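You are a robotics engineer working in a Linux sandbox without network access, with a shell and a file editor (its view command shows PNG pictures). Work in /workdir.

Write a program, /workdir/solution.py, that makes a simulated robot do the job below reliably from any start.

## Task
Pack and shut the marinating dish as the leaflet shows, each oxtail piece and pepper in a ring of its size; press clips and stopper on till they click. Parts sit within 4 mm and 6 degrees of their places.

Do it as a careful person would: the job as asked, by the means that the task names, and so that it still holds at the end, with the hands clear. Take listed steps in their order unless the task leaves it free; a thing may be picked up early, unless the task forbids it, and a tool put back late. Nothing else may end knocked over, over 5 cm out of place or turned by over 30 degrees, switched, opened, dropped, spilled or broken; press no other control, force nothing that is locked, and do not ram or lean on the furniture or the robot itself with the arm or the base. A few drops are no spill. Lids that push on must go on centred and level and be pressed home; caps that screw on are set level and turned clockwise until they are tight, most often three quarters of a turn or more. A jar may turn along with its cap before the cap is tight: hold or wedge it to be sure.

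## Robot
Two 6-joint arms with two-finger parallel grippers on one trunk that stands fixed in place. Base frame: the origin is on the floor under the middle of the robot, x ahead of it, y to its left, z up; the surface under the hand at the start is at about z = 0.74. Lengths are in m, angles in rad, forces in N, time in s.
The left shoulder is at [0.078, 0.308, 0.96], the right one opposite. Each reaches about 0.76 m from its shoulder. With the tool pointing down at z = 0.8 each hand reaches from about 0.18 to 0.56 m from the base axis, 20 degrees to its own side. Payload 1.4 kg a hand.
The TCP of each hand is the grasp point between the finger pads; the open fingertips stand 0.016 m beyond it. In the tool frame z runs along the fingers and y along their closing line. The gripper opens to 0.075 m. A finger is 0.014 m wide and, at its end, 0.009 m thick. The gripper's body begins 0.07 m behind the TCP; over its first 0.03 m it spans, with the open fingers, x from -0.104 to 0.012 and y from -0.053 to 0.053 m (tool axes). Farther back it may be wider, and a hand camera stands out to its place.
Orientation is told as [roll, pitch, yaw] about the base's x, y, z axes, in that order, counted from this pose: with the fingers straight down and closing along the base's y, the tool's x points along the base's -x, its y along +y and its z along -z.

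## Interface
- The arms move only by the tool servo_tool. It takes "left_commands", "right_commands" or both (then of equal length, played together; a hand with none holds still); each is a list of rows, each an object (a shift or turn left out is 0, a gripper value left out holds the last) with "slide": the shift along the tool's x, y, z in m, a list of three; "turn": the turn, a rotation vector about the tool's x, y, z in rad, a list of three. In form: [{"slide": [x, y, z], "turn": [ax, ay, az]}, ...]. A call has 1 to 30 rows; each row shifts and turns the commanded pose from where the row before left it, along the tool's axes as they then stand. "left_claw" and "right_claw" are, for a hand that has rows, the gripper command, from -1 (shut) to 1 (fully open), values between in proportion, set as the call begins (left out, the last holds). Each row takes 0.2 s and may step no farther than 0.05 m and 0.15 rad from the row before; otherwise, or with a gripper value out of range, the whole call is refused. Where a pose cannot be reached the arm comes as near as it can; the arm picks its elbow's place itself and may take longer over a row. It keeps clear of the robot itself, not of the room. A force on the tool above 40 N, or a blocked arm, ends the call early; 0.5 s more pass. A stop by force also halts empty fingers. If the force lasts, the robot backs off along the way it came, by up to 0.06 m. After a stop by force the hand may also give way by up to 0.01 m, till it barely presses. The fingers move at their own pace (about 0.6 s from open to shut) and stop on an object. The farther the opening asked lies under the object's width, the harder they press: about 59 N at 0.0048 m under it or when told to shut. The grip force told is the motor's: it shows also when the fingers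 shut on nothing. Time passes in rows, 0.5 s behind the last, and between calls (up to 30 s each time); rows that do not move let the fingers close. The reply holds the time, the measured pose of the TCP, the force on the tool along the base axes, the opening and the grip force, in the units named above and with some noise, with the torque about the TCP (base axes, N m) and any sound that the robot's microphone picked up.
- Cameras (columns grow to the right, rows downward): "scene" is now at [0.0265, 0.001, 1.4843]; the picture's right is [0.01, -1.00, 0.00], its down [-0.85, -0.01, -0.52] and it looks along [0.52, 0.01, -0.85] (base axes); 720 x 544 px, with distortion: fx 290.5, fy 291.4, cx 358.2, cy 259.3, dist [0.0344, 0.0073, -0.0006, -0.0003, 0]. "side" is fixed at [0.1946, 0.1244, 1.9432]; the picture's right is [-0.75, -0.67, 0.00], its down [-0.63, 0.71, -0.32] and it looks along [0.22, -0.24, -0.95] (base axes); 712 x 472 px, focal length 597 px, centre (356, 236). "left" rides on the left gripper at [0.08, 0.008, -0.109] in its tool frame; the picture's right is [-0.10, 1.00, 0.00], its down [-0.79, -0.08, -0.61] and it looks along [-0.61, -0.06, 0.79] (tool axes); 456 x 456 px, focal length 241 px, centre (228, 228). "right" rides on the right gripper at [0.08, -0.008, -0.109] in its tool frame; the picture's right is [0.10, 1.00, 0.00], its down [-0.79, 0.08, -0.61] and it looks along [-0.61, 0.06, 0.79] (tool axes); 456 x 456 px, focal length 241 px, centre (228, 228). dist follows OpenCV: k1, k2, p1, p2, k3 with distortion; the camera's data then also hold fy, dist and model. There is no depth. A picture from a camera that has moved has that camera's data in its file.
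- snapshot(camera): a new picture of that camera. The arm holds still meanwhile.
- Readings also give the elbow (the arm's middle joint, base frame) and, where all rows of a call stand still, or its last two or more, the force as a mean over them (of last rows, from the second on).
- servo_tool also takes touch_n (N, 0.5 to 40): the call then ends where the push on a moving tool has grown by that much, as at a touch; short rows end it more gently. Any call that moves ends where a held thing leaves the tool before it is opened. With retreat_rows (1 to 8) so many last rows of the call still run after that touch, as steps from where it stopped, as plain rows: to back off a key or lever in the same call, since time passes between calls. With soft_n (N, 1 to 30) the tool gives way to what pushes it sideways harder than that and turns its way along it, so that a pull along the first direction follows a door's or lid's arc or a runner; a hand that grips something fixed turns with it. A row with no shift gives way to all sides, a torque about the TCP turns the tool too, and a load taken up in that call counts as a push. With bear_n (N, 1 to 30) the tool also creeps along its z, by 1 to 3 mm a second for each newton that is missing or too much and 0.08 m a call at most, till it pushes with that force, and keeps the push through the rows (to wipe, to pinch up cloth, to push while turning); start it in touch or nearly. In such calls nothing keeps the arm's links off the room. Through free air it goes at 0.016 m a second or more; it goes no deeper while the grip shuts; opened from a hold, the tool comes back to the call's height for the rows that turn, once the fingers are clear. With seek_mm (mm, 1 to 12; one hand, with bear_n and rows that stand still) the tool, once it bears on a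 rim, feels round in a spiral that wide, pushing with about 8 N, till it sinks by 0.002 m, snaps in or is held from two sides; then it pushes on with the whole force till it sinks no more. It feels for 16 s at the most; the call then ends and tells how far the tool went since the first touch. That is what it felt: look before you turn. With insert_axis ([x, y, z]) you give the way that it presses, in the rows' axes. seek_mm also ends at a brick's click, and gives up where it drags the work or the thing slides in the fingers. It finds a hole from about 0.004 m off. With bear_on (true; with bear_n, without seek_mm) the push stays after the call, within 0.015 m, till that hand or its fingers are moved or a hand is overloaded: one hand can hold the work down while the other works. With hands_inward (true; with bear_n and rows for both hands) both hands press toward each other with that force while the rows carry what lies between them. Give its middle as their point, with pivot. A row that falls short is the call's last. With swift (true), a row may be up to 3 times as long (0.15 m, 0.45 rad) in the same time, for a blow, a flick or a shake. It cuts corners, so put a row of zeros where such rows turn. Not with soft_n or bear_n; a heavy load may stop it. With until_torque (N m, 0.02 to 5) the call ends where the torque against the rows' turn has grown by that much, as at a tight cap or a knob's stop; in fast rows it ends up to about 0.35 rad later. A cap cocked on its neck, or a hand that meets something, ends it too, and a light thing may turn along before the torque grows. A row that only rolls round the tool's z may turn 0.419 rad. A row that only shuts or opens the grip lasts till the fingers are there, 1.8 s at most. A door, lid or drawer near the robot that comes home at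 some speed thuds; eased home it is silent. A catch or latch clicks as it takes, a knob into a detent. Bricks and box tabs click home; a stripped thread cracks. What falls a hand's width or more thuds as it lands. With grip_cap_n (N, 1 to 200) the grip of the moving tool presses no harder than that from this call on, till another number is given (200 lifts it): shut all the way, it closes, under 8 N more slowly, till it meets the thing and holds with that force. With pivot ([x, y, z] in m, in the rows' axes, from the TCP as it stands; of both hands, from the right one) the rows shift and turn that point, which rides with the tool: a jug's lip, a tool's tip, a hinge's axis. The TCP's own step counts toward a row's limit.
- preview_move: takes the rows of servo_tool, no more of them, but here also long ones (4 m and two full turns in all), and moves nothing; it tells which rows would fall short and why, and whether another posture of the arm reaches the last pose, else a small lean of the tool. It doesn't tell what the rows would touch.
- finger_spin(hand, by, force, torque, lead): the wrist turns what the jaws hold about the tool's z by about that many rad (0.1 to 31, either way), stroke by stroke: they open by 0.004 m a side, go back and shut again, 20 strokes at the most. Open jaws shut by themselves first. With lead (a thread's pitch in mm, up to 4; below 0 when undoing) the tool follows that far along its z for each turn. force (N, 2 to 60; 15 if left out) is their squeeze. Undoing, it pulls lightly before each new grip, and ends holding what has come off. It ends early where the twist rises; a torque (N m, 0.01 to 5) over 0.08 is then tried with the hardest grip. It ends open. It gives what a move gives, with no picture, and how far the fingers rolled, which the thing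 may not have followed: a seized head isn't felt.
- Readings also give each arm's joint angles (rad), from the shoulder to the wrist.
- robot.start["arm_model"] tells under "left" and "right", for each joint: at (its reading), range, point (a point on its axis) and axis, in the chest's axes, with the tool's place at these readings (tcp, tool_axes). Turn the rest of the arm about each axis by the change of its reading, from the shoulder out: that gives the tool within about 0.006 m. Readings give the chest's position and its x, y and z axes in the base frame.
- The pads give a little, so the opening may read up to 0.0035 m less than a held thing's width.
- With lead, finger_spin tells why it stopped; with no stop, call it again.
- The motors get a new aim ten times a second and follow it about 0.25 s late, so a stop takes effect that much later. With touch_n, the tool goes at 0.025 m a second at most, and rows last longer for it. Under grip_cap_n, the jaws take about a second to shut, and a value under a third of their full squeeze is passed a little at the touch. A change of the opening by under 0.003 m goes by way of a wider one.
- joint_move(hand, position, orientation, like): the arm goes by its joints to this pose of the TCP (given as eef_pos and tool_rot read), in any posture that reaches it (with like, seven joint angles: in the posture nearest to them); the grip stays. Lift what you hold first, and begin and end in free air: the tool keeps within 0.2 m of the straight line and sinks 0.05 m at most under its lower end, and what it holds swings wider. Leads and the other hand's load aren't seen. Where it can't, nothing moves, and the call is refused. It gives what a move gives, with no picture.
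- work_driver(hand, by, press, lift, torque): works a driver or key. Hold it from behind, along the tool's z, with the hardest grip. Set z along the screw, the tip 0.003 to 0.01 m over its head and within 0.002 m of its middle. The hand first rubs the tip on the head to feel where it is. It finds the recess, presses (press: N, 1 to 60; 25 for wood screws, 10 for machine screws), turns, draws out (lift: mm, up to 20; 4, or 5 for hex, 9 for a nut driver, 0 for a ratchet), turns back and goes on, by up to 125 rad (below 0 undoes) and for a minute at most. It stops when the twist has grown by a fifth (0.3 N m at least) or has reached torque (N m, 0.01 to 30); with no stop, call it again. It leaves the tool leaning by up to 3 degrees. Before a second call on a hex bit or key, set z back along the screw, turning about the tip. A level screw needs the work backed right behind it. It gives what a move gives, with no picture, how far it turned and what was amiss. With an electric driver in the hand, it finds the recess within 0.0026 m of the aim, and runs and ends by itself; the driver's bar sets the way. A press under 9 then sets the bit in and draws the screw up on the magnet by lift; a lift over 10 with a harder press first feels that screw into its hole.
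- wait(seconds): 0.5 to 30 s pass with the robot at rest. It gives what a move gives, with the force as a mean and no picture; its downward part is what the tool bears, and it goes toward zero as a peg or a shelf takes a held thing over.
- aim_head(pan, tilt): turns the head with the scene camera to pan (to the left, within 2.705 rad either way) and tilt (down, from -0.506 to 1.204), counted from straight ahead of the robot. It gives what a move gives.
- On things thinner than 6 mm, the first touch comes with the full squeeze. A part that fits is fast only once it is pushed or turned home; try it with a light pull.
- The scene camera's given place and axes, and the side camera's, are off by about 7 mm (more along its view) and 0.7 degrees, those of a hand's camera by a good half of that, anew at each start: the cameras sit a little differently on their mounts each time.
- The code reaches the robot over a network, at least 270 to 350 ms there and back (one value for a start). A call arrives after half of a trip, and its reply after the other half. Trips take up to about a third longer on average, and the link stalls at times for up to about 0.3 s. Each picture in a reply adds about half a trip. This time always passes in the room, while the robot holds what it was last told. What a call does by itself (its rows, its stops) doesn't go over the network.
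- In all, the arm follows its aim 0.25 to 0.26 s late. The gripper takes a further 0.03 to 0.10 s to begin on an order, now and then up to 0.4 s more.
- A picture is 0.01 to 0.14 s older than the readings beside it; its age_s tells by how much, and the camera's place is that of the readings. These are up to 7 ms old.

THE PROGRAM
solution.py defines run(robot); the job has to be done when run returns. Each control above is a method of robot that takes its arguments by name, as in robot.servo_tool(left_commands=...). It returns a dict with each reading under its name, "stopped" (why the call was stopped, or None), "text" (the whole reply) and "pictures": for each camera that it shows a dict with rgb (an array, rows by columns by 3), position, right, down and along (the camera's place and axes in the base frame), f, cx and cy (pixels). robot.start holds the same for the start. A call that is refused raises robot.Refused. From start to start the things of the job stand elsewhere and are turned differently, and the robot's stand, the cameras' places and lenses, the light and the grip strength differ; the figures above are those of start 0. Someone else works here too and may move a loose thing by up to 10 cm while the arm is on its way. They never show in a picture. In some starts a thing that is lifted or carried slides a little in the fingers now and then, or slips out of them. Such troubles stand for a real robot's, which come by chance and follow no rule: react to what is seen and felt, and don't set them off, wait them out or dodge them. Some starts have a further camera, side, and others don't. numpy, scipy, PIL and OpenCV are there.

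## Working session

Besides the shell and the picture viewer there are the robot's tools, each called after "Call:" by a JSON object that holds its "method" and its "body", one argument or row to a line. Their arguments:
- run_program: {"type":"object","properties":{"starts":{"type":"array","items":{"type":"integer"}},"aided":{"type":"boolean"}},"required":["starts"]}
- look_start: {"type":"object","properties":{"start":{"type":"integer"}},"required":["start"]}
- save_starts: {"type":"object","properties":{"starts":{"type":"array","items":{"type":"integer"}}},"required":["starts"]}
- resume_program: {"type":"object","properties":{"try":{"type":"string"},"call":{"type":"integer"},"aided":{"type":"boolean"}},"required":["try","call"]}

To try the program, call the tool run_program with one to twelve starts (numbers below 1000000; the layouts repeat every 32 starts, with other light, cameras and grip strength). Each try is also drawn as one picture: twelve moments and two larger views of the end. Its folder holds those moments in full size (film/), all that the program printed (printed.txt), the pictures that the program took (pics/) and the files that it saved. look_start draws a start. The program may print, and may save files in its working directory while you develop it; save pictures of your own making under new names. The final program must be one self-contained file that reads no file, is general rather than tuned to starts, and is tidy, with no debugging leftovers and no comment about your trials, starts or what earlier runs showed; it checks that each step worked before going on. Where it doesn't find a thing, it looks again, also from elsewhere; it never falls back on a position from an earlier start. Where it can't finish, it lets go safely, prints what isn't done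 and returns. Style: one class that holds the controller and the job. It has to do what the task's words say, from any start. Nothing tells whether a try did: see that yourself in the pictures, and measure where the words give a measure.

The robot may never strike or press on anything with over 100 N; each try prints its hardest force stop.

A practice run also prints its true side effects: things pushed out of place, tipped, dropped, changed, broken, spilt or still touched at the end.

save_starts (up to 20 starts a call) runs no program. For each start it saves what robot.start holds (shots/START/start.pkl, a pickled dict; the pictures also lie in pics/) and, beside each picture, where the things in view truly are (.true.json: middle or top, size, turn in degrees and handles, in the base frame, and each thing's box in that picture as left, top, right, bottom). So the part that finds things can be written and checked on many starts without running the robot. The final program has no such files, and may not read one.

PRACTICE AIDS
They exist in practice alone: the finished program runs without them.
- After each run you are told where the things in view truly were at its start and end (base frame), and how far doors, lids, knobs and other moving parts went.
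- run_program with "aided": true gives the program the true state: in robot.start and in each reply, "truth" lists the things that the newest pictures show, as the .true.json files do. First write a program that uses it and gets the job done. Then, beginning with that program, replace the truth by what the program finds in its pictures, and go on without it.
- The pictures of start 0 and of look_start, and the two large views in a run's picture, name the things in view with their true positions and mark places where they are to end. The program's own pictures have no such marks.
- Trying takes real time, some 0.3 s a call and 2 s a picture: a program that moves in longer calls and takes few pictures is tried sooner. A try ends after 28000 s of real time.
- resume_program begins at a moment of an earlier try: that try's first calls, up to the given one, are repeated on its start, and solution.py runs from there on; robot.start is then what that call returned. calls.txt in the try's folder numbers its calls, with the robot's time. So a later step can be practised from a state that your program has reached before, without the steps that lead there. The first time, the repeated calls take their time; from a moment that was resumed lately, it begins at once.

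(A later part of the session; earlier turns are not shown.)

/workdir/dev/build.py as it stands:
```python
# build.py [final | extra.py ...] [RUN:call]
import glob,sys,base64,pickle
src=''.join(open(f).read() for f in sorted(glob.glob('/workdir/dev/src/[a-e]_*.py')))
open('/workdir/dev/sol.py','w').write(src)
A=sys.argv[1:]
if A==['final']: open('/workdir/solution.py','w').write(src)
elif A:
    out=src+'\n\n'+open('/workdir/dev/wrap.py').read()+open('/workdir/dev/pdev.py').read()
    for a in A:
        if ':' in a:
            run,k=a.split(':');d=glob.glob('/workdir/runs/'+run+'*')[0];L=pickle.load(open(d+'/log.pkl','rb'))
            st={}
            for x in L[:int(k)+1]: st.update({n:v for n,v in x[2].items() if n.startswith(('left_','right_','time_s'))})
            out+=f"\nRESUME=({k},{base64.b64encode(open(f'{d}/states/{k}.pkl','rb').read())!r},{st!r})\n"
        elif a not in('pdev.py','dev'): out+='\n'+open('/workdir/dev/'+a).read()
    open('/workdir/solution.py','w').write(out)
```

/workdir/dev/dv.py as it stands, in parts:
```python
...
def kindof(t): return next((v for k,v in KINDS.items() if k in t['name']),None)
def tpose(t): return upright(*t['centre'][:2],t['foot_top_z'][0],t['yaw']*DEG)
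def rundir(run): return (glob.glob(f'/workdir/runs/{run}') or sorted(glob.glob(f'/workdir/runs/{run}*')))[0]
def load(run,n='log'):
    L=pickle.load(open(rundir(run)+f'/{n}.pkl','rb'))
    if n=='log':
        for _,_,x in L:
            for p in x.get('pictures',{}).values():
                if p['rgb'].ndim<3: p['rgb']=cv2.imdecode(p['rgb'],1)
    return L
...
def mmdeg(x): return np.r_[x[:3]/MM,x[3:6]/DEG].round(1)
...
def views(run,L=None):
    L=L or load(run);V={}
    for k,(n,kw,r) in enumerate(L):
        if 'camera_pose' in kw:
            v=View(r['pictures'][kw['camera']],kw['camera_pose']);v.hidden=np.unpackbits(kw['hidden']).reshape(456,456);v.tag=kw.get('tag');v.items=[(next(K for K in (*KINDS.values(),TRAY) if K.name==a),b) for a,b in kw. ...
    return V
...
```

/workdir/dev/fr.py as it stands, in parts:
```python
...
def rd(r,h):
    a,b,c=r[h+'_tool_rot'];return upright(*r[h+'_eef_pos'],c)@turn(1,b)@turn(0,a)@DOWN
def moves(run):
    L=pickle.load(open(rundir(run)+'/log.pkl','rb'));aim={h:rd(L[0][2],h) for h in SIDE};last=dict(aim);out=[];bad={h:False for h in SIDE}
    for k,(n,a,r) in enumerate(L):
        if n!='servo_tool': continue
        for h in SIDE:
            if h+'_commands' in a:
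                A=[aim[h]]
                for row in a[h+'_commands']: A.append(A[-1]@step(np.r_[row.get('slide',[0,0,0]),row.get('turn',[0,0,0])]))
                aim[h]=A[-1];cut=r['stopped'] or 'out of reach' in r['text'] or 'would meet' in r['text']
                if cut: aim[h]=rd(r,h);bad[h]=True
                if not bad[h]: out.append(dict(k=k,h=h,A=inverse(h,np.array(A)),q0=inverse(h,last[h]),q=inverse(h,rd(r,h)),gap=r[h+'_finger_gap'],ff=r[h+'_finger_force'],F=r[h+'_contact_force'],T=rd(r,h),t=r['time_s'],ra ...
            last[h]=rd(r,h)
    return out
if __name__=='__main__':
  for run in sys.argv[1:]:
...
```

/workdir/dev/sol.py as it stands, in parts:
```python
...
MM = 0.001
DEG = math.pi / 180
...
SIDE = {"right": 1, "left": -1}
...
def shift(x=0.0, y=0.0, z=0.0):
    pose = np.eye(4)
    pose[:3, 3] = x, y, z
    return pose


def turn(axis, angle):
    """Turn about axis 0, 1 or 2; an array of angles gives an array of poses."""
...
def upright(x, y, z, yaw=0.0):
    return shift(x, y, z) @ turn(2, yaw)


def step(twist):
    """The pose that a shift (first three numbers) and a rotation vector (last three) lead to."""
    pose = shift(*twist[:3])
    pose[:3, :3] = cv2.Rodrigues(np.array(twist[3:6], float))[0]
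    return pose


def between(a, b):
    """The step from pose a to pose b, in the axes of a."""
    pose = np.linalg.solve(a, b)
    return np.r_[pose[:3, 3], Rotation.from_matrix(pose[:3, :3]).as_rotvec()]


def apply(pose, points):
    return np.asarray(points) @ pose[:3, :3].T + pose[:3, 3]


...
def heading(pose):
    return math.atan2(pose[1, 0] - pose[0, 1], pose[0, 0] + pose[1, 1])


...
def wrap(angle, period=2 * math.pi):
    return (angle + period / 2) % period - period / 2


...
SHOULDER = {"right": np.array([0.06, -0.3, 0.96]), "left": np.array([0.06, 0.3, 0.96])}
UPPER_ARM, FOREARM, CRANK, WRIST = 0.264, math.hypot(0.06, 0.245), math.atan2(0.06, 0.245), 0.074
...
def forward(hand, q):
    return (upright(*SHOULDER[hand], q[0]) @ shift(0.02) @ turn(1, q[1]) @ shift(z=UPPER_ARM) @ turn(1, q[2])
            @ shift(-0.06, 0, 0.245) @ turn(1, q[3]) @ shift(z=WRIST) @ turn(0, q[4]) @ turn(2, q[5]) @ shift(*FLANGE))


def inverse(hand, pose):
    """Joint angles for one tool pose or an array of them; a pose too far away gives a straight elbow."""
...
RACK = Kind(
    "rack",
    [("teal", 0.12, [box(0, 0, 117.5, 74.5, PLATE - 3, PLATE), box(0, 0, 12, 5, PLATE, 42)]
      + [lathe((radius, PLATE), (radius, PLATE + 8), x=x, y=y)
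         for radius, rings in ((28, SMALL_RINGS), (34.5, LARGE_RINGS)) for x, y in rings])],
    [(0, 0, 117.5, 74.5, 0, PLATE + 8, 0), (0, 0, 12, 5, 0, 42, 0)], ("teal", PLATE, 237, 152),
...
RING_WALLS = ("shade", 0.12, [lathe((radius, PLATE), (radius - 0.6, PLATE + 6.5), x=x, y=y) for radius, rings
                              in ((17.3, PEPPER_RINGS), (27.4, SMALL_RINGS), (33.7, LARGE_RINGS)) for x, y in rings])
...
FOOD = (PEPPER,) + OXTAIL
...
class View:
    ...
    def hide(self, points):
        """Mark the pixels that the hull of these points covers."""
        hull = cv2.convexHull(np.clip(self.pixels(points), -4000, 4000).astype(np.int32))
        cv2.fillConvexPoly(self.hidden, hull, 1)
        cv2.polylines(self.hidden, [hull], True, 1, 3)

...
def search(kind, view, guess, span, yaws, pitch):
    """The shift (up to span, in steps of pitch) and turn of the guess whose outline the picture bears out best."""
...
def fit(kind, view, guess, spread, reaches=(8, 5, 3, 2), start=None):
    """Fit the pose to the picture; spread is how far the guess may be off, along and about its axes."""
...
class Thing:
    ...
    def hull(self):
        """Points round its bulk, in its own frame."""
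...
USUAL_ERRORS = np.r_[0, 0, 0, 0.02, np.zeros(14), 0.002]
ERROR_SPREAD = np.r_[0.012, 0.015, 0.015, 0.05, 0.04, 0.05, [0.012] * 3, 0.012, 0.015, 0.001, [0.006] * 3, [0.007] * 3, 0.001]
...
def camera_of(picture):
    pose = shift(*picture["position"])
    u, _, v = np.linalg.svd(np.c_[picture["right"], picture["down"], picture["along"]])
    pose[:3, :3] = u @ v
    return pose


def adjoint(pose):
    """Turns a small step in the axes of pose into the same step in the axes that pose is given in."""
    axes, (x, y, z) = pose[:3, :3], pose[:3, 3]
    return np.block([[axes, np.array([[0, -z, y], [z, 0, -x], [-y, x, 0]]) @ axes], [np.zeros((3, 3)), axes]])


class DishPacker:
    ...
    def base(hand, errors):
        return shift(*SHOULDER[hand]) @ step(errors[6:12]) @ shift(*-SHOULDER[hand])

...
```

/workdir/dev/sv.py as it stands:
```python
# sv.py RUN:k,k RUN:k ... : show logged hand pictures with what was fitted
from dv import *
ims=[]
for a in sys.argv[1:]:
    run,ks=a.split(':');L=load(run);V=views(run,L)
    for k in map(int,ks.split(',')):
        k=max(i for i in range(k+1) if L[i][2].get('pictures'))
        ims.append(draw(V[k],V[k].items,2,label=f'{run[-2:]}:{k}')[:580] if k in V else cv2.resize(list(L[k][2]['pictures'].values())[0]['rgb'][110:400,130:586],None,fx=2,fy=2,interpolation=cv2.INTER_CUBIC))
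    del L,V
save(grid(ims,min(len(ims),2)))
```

```bash
cd /workdir/dev; sed -n 30,60p dv.py; cat > c1.py <<'E'
# camera poses seen from flat landmarks in aided runs -> sights.pkl
from fr import *
out=[]
for run in sys.argv[1:]:
    L=load(run);V=views(run,L);mount={h:np.linalg.solve(rd(L[0][2],h),camera_of(L[0][2]['pictures'][h])) for h in SIDE}
    sw={h:inverse(h,rd(L[0][2],h)) for h in SIDE};ff={h:0 for h in SIDE};hist={h:[sw[h]] for h in SIDE};n0=len(out)
    for k,(n,a,r) in enumerate(L):
        for h in SIDE:
            if h+'_eef_pos' in r: hist[h].append(inverse(h,rd(r,h)));ff[h]=r[h+'_finger_force']
        if k not in V: continue
        v=V[k];h=a['camera'];tr=r.get('truth') or [];q=inverse(h,camera_of(r['pictures'][h])@np.linalg.inv(mount[h]))
        dirs=np.zeros(6)
        for x,y in zip(hist[h],hist[h][1:]): dirs=np.where(abs(y-x)>.004,np.sign(y-x),dirs)
        rack=next((t for t in tr if 'rack' in t['name']),None);lid=next((t for t in tr if 'marinating lid' in t['name']),None)
        if not rack or rack['tilt']>0 or (lid and lid['centre'][2]>.78): continue
        z=rack['foot_top_z'][0]
        if z>.7475 : continue
        got=[p for kd,p in v.items if kd is RACK]
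        if ff[h]>3 and not got: continue
        P=tpose(rack);ind=z>.744
        w=copy.copy(v);w.hidden=v.hidden.copy()
        off=np.array(a.get('off',(0,0,0)))
        G=got[0] if got else None
        looks=replace(RACK,layers=[RING_WALLS]) if ind else RACK
        if G is None:
            if ind and not(k<110): continue
            G=search(looks,w,P,.04,np.arange(-4,5,2)*DEG,.003)
        if ff[h]>3 and not ind: continue
        G=G@turn(2,math.pi*round(wrap(heading(P)-heading(G))/math.pi))
        for t in tr:
            if kindof(t) in FOOD: w.hide(apply(shift(*(G-P)[:3,3])@tpose(t),Thing(kindof(t),None).hull()*(1.15,1.15,1)))
        s=fit(looks,w,G,[.02,.02,.02,.07,.07,.1],(8,5,3,2,2))
        if s.holes<10 or s.support<.45: continue
        out.append(dict(run=run,k=k,h=h,q=q,dirs=dirs,seen=np.linalg.solve(v.camera,s.pose),W=s.weight,P=P,mount=mount[h],held=ff[h]>3,holes=s.holes,cam=v.camera))
    print(run,len(out)-n0);del L,V
pickle.dump(out,open('sights.pkl','wb'))
E
python build.py; time python c1.py 023_start11 023_start19 023_start21 024_start5 024_start9 024_start19 024_start20
```

```text
    h=max(i.shape[0] for i in ims);w=max(i.shape[1] for i in ims);M=np.zeros((h*((len(ims)+n-1)//n),w*n,3),np.uint8)
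    for k,i in enumerate(ims): M[k//n*h:k//n*h+i.shape[0],k%n*w:k%n*w+i.shape[1]]=i
    return M
def views(run,L=None):
    L=L or load(run);V={}
    for k,(n,kw,r) in enumerate(L):
        if 'camera_pose' in kw:
            v=View(r['pictures'][kw['camera']],kw['camera_pose']);v.hidden=np.unpackbits(kw['hidden']).reshape(456,456);v.tag=kw.get('tag');v.items=[(next(K for K in (*KINDS.values(),TRAY) if K.name==a),b) for a,b in kw.get('items',[])];v.truth=r.get('truth');v.tool=kw['tool'];v.k=k;v.hand=kw['camera'];V[k]=v
    return V
def shape_fit(model,g,sig,obs,sched=(6,4,3,2,2),psig=(.01,.01,1e-4,1e-4,1e-4,.1)):
    # obs: list of [pose, views]; model(g)->layers
    g=np.array(g,float);g0=g.copy();n=len(g)
    for reach in sched:
        M=[]
        for oi,(pose,vs) in enumerate(obs):
            for v in vs:
                for li,(col,least,S) in enumerate(model(g)):
                    X,uv,nr=outline(S,pose,v,3)
                    if not len(X): continue
                    ok=v.shows(uv)&v.shows(uv+3*nr)&v.shows(uv-3*nr)
                    if ok.sum()<5: continue
                    X,uv,nr=X[ok],uv[ok],nr[ok];off,fall=edges(v.colour(col),uv,nr,reach);k=fall>least
                    W=np.vstack(S);D=[]
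                    # express each point by its two hull corners
                    A=np.vstack([(i+o,j+o) for s,o in zip(S,np.cumsum([0]+[len(s) for s in S])) if v.local(apply(pose,s))[:,2].min()>.01 for h in [cv2.convexHull(v.pixels(apply(pose,s)).astype(np.float32),returnPoints=False)[:,0]] for i,j in zip(h,np.roll(h,-1))])
                    d=W[A[:,1]]-W[A[:,0]];t=np.clip(((X[:,None]-W[A[:,0]])*d).sum(-1)/((d*d).sum(-1)+1e-12),0,1);e=np.linalg.norm(W[A[:,0]]+d*t[...,None]-X[:,None],axis=-1).argmin(1)
                    M.append((oi,li,v,A[e][k],t[np.arange(len(X)),e][k,None],(uv+nr*off[:,None])[k],nr[k]))
        def res(z):
            W=[np.vstack(S) for _,_,S in model(z[:n])];P=[o[0]@step(z[n+6*i:n+6*i+6]*MM) for i,o in enumerate(obs)]
            return np.concatenate([(z[:n]-g0)/sig,z[n:]*MM/np.tile(psig,len(obs))]+[((v.pixels(apply(P[oi],W[li][A[:,0]]*(1-t)+W[li][A[:,1]]*t))-uv)*nr).sum(1) for oi,li,v,A,t,uv,nr in M])
        r=least_squares(res,np.r_[g,np.zeros(6*len(obs))],loss='cauchy',f_scale=max(reach/4,.6),max_nfev=10);g=r.x[:n]
023_start11 31
023_start19 12
023_start21 33
024_start5 37
024_start9 32
024_start19 31
024_start20 32
real	0m55.588s
user	0m54.637s
sys	0m1.347s
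```

```bash
cd /workdir/dev; cat > c2.py <<'E'
from dv import *
S=pickle.load(open('sights.pkl','rb'));sets={}
for s in S: sets.setdefault((s['run'],s['h']),[]).append(s)
def torques(h,q):
    "gravity torque shapes about joints 2..5 for unit masses at elbow, wrist, gripper"
    F=[upright(*SHOULDER[h],q[0])@shift(.02)];F.append(F[-1]@turn(1,q[1])@shift(z=UPPER_ARM));F.append(F[-1]@turn(1,q[2])@shift(-.06,0,.245));F.append(F[-1]@turn(1,q[3])@shift(z=WRIST));T=forward(h,q)
    com=apply(T,(-.035,0,-.11));m=[(F[1][:3,3],1.3),(F[2][:3,3],1.0),(com,1.0)];ax=[F[0][:3,1],F[1][:3,1],F[2][:3,1],F[3][:3,0]]
    return np.array([sum(np.cross(p-F[j][:3,3],(0,0,-9.81*w))@ax[j] for p,w in m[min(j,2):]) for j in range(4)])
for s in S:
    s['tq']=torques(s['h'],s['q']);w=adjoint(np.linalg.inv(s['seen']))*np.repeat([.4*MM,.12*DEG],3);s['wh']=np.linalg.cholesky(np.linalg.inv(np.linalg.inv(s['W']+np.eye(6))+w@w.T)).T
def cam(s,x,g):
    dq=x[:6].copy();dq[0]-=s['dirs'][0]*g[4];dq[1:5]+=g[:4]*(s['tq']-(4.5,3.5,0,0))+g[5:9]*np.tanh(s['tq']/.1)*(0,0,1,1)-g[9:13]*s['dirs'][1:5];dq[5]-=g[13]*s['dirs'][5]
    return DishPacker.base(s['h'],x)@forward(s['h'],s['q']+dq)@s['mount']@step(x[12:18])
def solve(ss,g,train=None):
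    keys=sorted({tuple(s['P'][:3,3].round(4)) for s in ss})
    def res(x,sub,raw=False):
        o=[]
        for s in sub:
            i=18+3*keys.index(tuple(s['P'][:3,3].round(4)));P=s['P']@upright(x[i],x[i+1],0,x[i+2]);C=cam(s,x,g)
            o.append(between(P,C@s['seen']) if raw else s['wh']@between(C@s['seen'],P))
        return np.array(o)
    f=lambda x:np.r_[(x[:18]-USUAL_ERRORS[:18])/ERROR_SPREAD[:18],x[18:]/np.tile([.0005,.0005,.006],len(keys)),res(x,train or ss).ravel()]
    r=least_squares(f,np.r_[USUAL_ERRORS[:18],np.zeros(3*len(keys))],x_scale=.01,loss='soft_l1',f_scale=2.5,ftol=1e-3,max_nfev=10)
    return r,res(r.x,ss,True),f
if __name__=='__main__':
  g0=np.zeros(14);g0[4]=.002
  for key,ss in sets.items():
    if len(ss)<12: continue
    r,e,_=solve(ss,g0);print(key,len(ss),'cost %.0f'%r.cost,'rms',mmdeg(np.sqrt((e**2).mean(0))),'q',(r.x[:6]/DEG).round(1))
    re=np.array([np.hypot(*(forward(s['h'],s['q'])[:2,3]-SHOULDER[s['h']][:2])) for s in ss]);o=np.argsort(re)
    print('   ',' '.join(f"{re[i]*100:.0f}:{e[i,2]*1000:.1f}" for i in o))
E
time python c2.py
```

```text
('023_start11', 'left') 16 cost 57 rms [0.5 0.4 0.3 0.2 0.2 0.3] q [-0.1  0.7 -0.2  3.1 -0.2 -0.1]
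    41:-0.2 42:0.3 43:-0.6 45:0.0 45:0.3 45:0.4 46:0.2 47:-0.3 47:-0.2 47:-0.1 47:0.2 48:-0.3 48:-0.4 53:0.6 53:0.4 53:0.1
('023_start11', 'right') 15 cost 102 rms [1.2 0.9 0.7 0.2 0.2 0.4] q [-0.1 -0.3 -0.9 -1.4 -0.3 -0.4]
    32:-0.7 33:-1.2 33:-1.4 35:0.4 36:0.2 37:0.5 37:-1.2 38:0.3 38:1.5 38:-0.0 38:-0.1 39:-0.1 39:-0.1 39:0.4 39:0.0
('023_start19', 'left') 12 cost 28 rms [0.4 0.4 0.6 0.1 0.1 0.1] q [ 0.1  0.1 -0.2  0.5 -0.1  0.2]
    45:-1.1 48:-0.2 49:-0.9 49:-0.6 51:0.3 52:-0.0 54:0.6 54:0.5 54:0.5 54:0.0 54:0.5 54:-0.2
('023_start21', 'left') 19 cost 65 rms [0.7 0.6 0.4 0.4 0.2 0.2] q [-0.3  0.2 -0.2 -3.8 -1.   1.3]
    34:0.5 36:-0.3 37:0.6 38:0.4 38:-0.2 38:-0.0 38:-0.1 40:-0.7 42:-0.6 43:-0.1 43:0.6 43:-0.3 43:-0.5 44:-0.1 44:-0.2 44:0.5 48:0.5 48:0.4 48:0.5
('023_start21', 'right') 14 cost 44 rms [0.5 1.  0.5 0.2 0.2 0.3] q [ 0.3 -0.1 -0.1  0.9  0.4 -0.5]
    23:-0.2 23:-0.6 23:-0.8 28:-0.2 28:-0.4 29:-0.2 29:-0.4 29:-0.0 30:-0.1 33:0.2 33:0.3 33:0.5 33:0.3 51:-1.3
('024_start5', 'left') 24 cost 59 rms [0.5 0.6 0.7 0.2 0.2 0.1] q [-0.3  0.4 -0.2 -0.6 -1.  -0.7]
    39:-0.4 41:-1.2 41:-1.1 41:-0.6 42:-0.6 42:-0.0 42:-1.2 43:-1.6 44:0.0 44:0.2 45:0.9 46:0.5 46:0.5 47:0.8 47:0.1 47:-0.1 47:0.1 47:0.8 47:0.2 47:-0.3 47:0.2 47:0.6 48:0.4 50:0.2
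('024_start5', 'right') 13 cost 12 rms [0.3 0.3 0.3 0.1 0.1 0.1] q [-0.2  0.4  0.5 -2.3 -1.   1.5]
    32:0.3 33:-0.4 34:-0.2 34:-0.6 34:0.0 34:-0.2 36:0.2 36:-0.1 36:-0.1 36:-0.1 39:0.4 40:0.1 40:0.5
('024_start9', 'left') 24 cost 65 rms [0.6 0.6 0.5 0.2 0.2 0.1] q [ 0.2  0.5 -0.3 -0.8  0.7 -0.5]
    40:-0.4 44:-0.5 44:-0.6 45:-0.7 45:-0.4 45:-1.4 46:-0.1 46:0.4 46:-0.1 46:-0.6 47:-0.4 48:0.8 48:0.5 49:0.9 49:0.5 50:0.1 51:0.4 51:0.2 51:0.4 51:0.4 51:0.2 51:0.1 51:0.5 51:0.2
('024_start19', 'right') 20 cost 117 rms [1.5 1.2 0.9 0.2 0.4 0.1] q [-0.3  0.4  0.5  1.8 -0.2  0.2]
    17:-1.5 25:0.6 25:-0.2 25:-0.2 27:-0.8 27:-0.5 27:-0.6 28:1.1 28:0.8 29:-0.8 30:0.3 31:-1.8 31:0.2 31:0.1 31:0.1 31:-0.0 32:0.2 32:-0.1 32:0.1 37:-2.4
('024_start20', 'left') 19 cost 41 rms [0.5 0.7 0.4 0.2 0.1 0.1] q [-0.   0.5 -0.5 -1.2 -0.1  0.3]
    42:0.0 42:-0.4 46:-0.4 46:-0.1 46:0.6 47:-0.5 47:-0.2 47:0.4 47:-0.4 48:0.0 48:-0.0 48:-0.2 48:-0.3 48:0.4 48:0.1 48:0.3 52:0.5 52:0.5 54:-0.7
('024_start20', 'right') 13 cost 17 rms [0.4 0.5 0.3 0.1 0.2 0.1] q [ 0.7  0.4  0.8 -0.9  1.8  0.7]
    27:-0.5 33:0.0 34:-0.2 35:0.0 35:-0.2 36:-0.7 36:0.2 36:0.0 38:0.2 38:-0.1 40:0.1 40:0.3 41:0.1
real	0m34.578s
user	0m35.463s
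sys	0m0.088s
```

```bash
cd /workdir/dev; awk '$1>=417 && $1<=425' ../runs/024_start19/notes.txt | grep -v survey| cut -c1-170 | sed 's/  */ /g'; grep calib ../runs/024_start19/notes.txt; python - <<'E'
from fr import *
L=pickle.load(open(rundir('024_start19')+'/log.pkl','rb'))
for i in range(418,428):
    r=L[i][2];h='right'
    if h+'_eef_pos' in r: print('  ',i,r[h+'_eef_pos'],r[h+'_tool_rot'],r[h+'_joint angles'],inverse(h,rd(r,h)),r[h+'_contact_force'])
    else: print(i,r['pictures'][h]['position'],r['pictures'][h]['age_s'],[(t['centre'],t['yaw'],t['tilt']) for t in r['truth'] if 'large' in t['name'] and t['centre'][1]>0.1])
E
python sv.py 024_start19:420,425
```

```text
417 927s PLAN large oxtail [305.0 206.8 744.0] right seat [345.9 -259.6 753.0] cost 11.6 w48 face 195 tilt 23 spin 240 cpu 2.1
420 938s locate large oxtail sup 0.73 c0.71 seen 0.99 h0 moved [-4.4 -0.8 -0.1 -0.0 0.0 -0.6] err[-0.4 -6.7 -0.1 -5.0]
420 938s locate tray sup 0.97 c0.90 seen 0.60 h0 moved [0.8 0.5 1.5 -0.3 -0.4 -0.0] 
423 945s lower [36.0 13.0 0.0] at [0.4 -0.5 -4.8] F[2.8 7.9 -0.4] M[-0.5 0.0] lag[3.1 0.5 8.1]
425 948s hold sup 0.65 c0.61 seen 0.75 h0 gap 45.5 moved [-6.8 -4.1 0.2 -0.0 0.0 -4.4] err[6.8 -1.1 -2.7 -9.6]
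425 948s take True gap 45.5
21 64s calibrated left [0.1 0.1 0.1 0.3 -0.1 0.3] [-1.2 -9.4 0.7 0.1 -0.1 0.0] [2.0 2.2 8.5 0.4 -0.1 0.0]
111 300s calibrated right [-0.1 0.7 -0.4 3.4 -0.6 0.8] [9.0 -13.7 -4.9 -0.1 -0.9 -0.0] [1.0 4.1 -9.0 -0.2 0.1 0.1]
   418 [0.3834, 0.1531, 0.8391] [0.03, -0.426, 0.503] [0.965, 1.047, 0.0, 0.824, 0.874, 1.73, 0.426] [0.966 1.045 0.828 0.87  0.158 0.424] [1.7, 2.9, 0.3]
   419 [0.2962, 0.2302, 0.8325] [0.033, -0.459, 0.672] [1.171, 1.19, 0.0, 0.579, 0.948, 1.756, 0.452] [1.172 1.191 0.578 0.949 0.184 0.452] [0.2, 0.1, 0.1]
420 [0.209 0.147 0.895] 0.038 [([0.309, 0.216, 0.761], 118.0, 0)]
   421 [0.299, 0.2337, 0.8238] [0.033, -0.459, 0.672] [1.169, 1.239, 0.0, 0.517, 0.962, 1.754, 0.45] [1.169 1.24  0.516 0.961 0.183 0.45 ] [-0.9, -2.0, -1.1]
   422 [0.3004, 0.234, 0.7999] [0.023, -0.442, 0.675] [1.168, 1.306, 0.0, 0.475, 0.956, 1.754, 0.45] [1.167 1.306 0.474 0.956 0.183 0.449] [0.4, 0.5, -0.4]
   423 [0.3019, 0.2326, 0.7836] [0.024, -0.447, 0.672] [1.164, 1.283, 0.0, 0.588, 0.862, 1.754, 0.449] [1.164 1.284 0.583 0.864 0.184 0.449] [2.8, 7.9, -0.4]
   424 [0.3007, 0.2329, 0.7856] [0.024, -0.445, 0.672] [1.166, 1.285, 0.0, 0.574, 0.874, 1.754, 0.45] [1.166 1.286 0.571 0.876 0.184 0.451] [2.9, 6.3, -1.1]
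425 [0.215 0.151 0.85 ] 0.043 [([0.309, 0.216, 0.764], 118.0, 0)]
   426 [0.3017, 0.2286, 0.8332] [0.024, -0.443, 0.668] [1.162, 1.262, 0.0, 0.429, 1.042, 1.754, 0.449] [1.162 1.267 0.419 1.049 0.183 0.45 ] [-0.9, -1.9, -0.7]
   427 [0.3335, -0.2447, 0.8545] [0.005, -0.44, -0.197] [0.244, -0.052, 0.0, 2.414, 0.377, 1.749, 0.403] [ 0.244 -0.052  2.413  0.376  0.178  0.404] [0.7, -0.7, -2.5]
```

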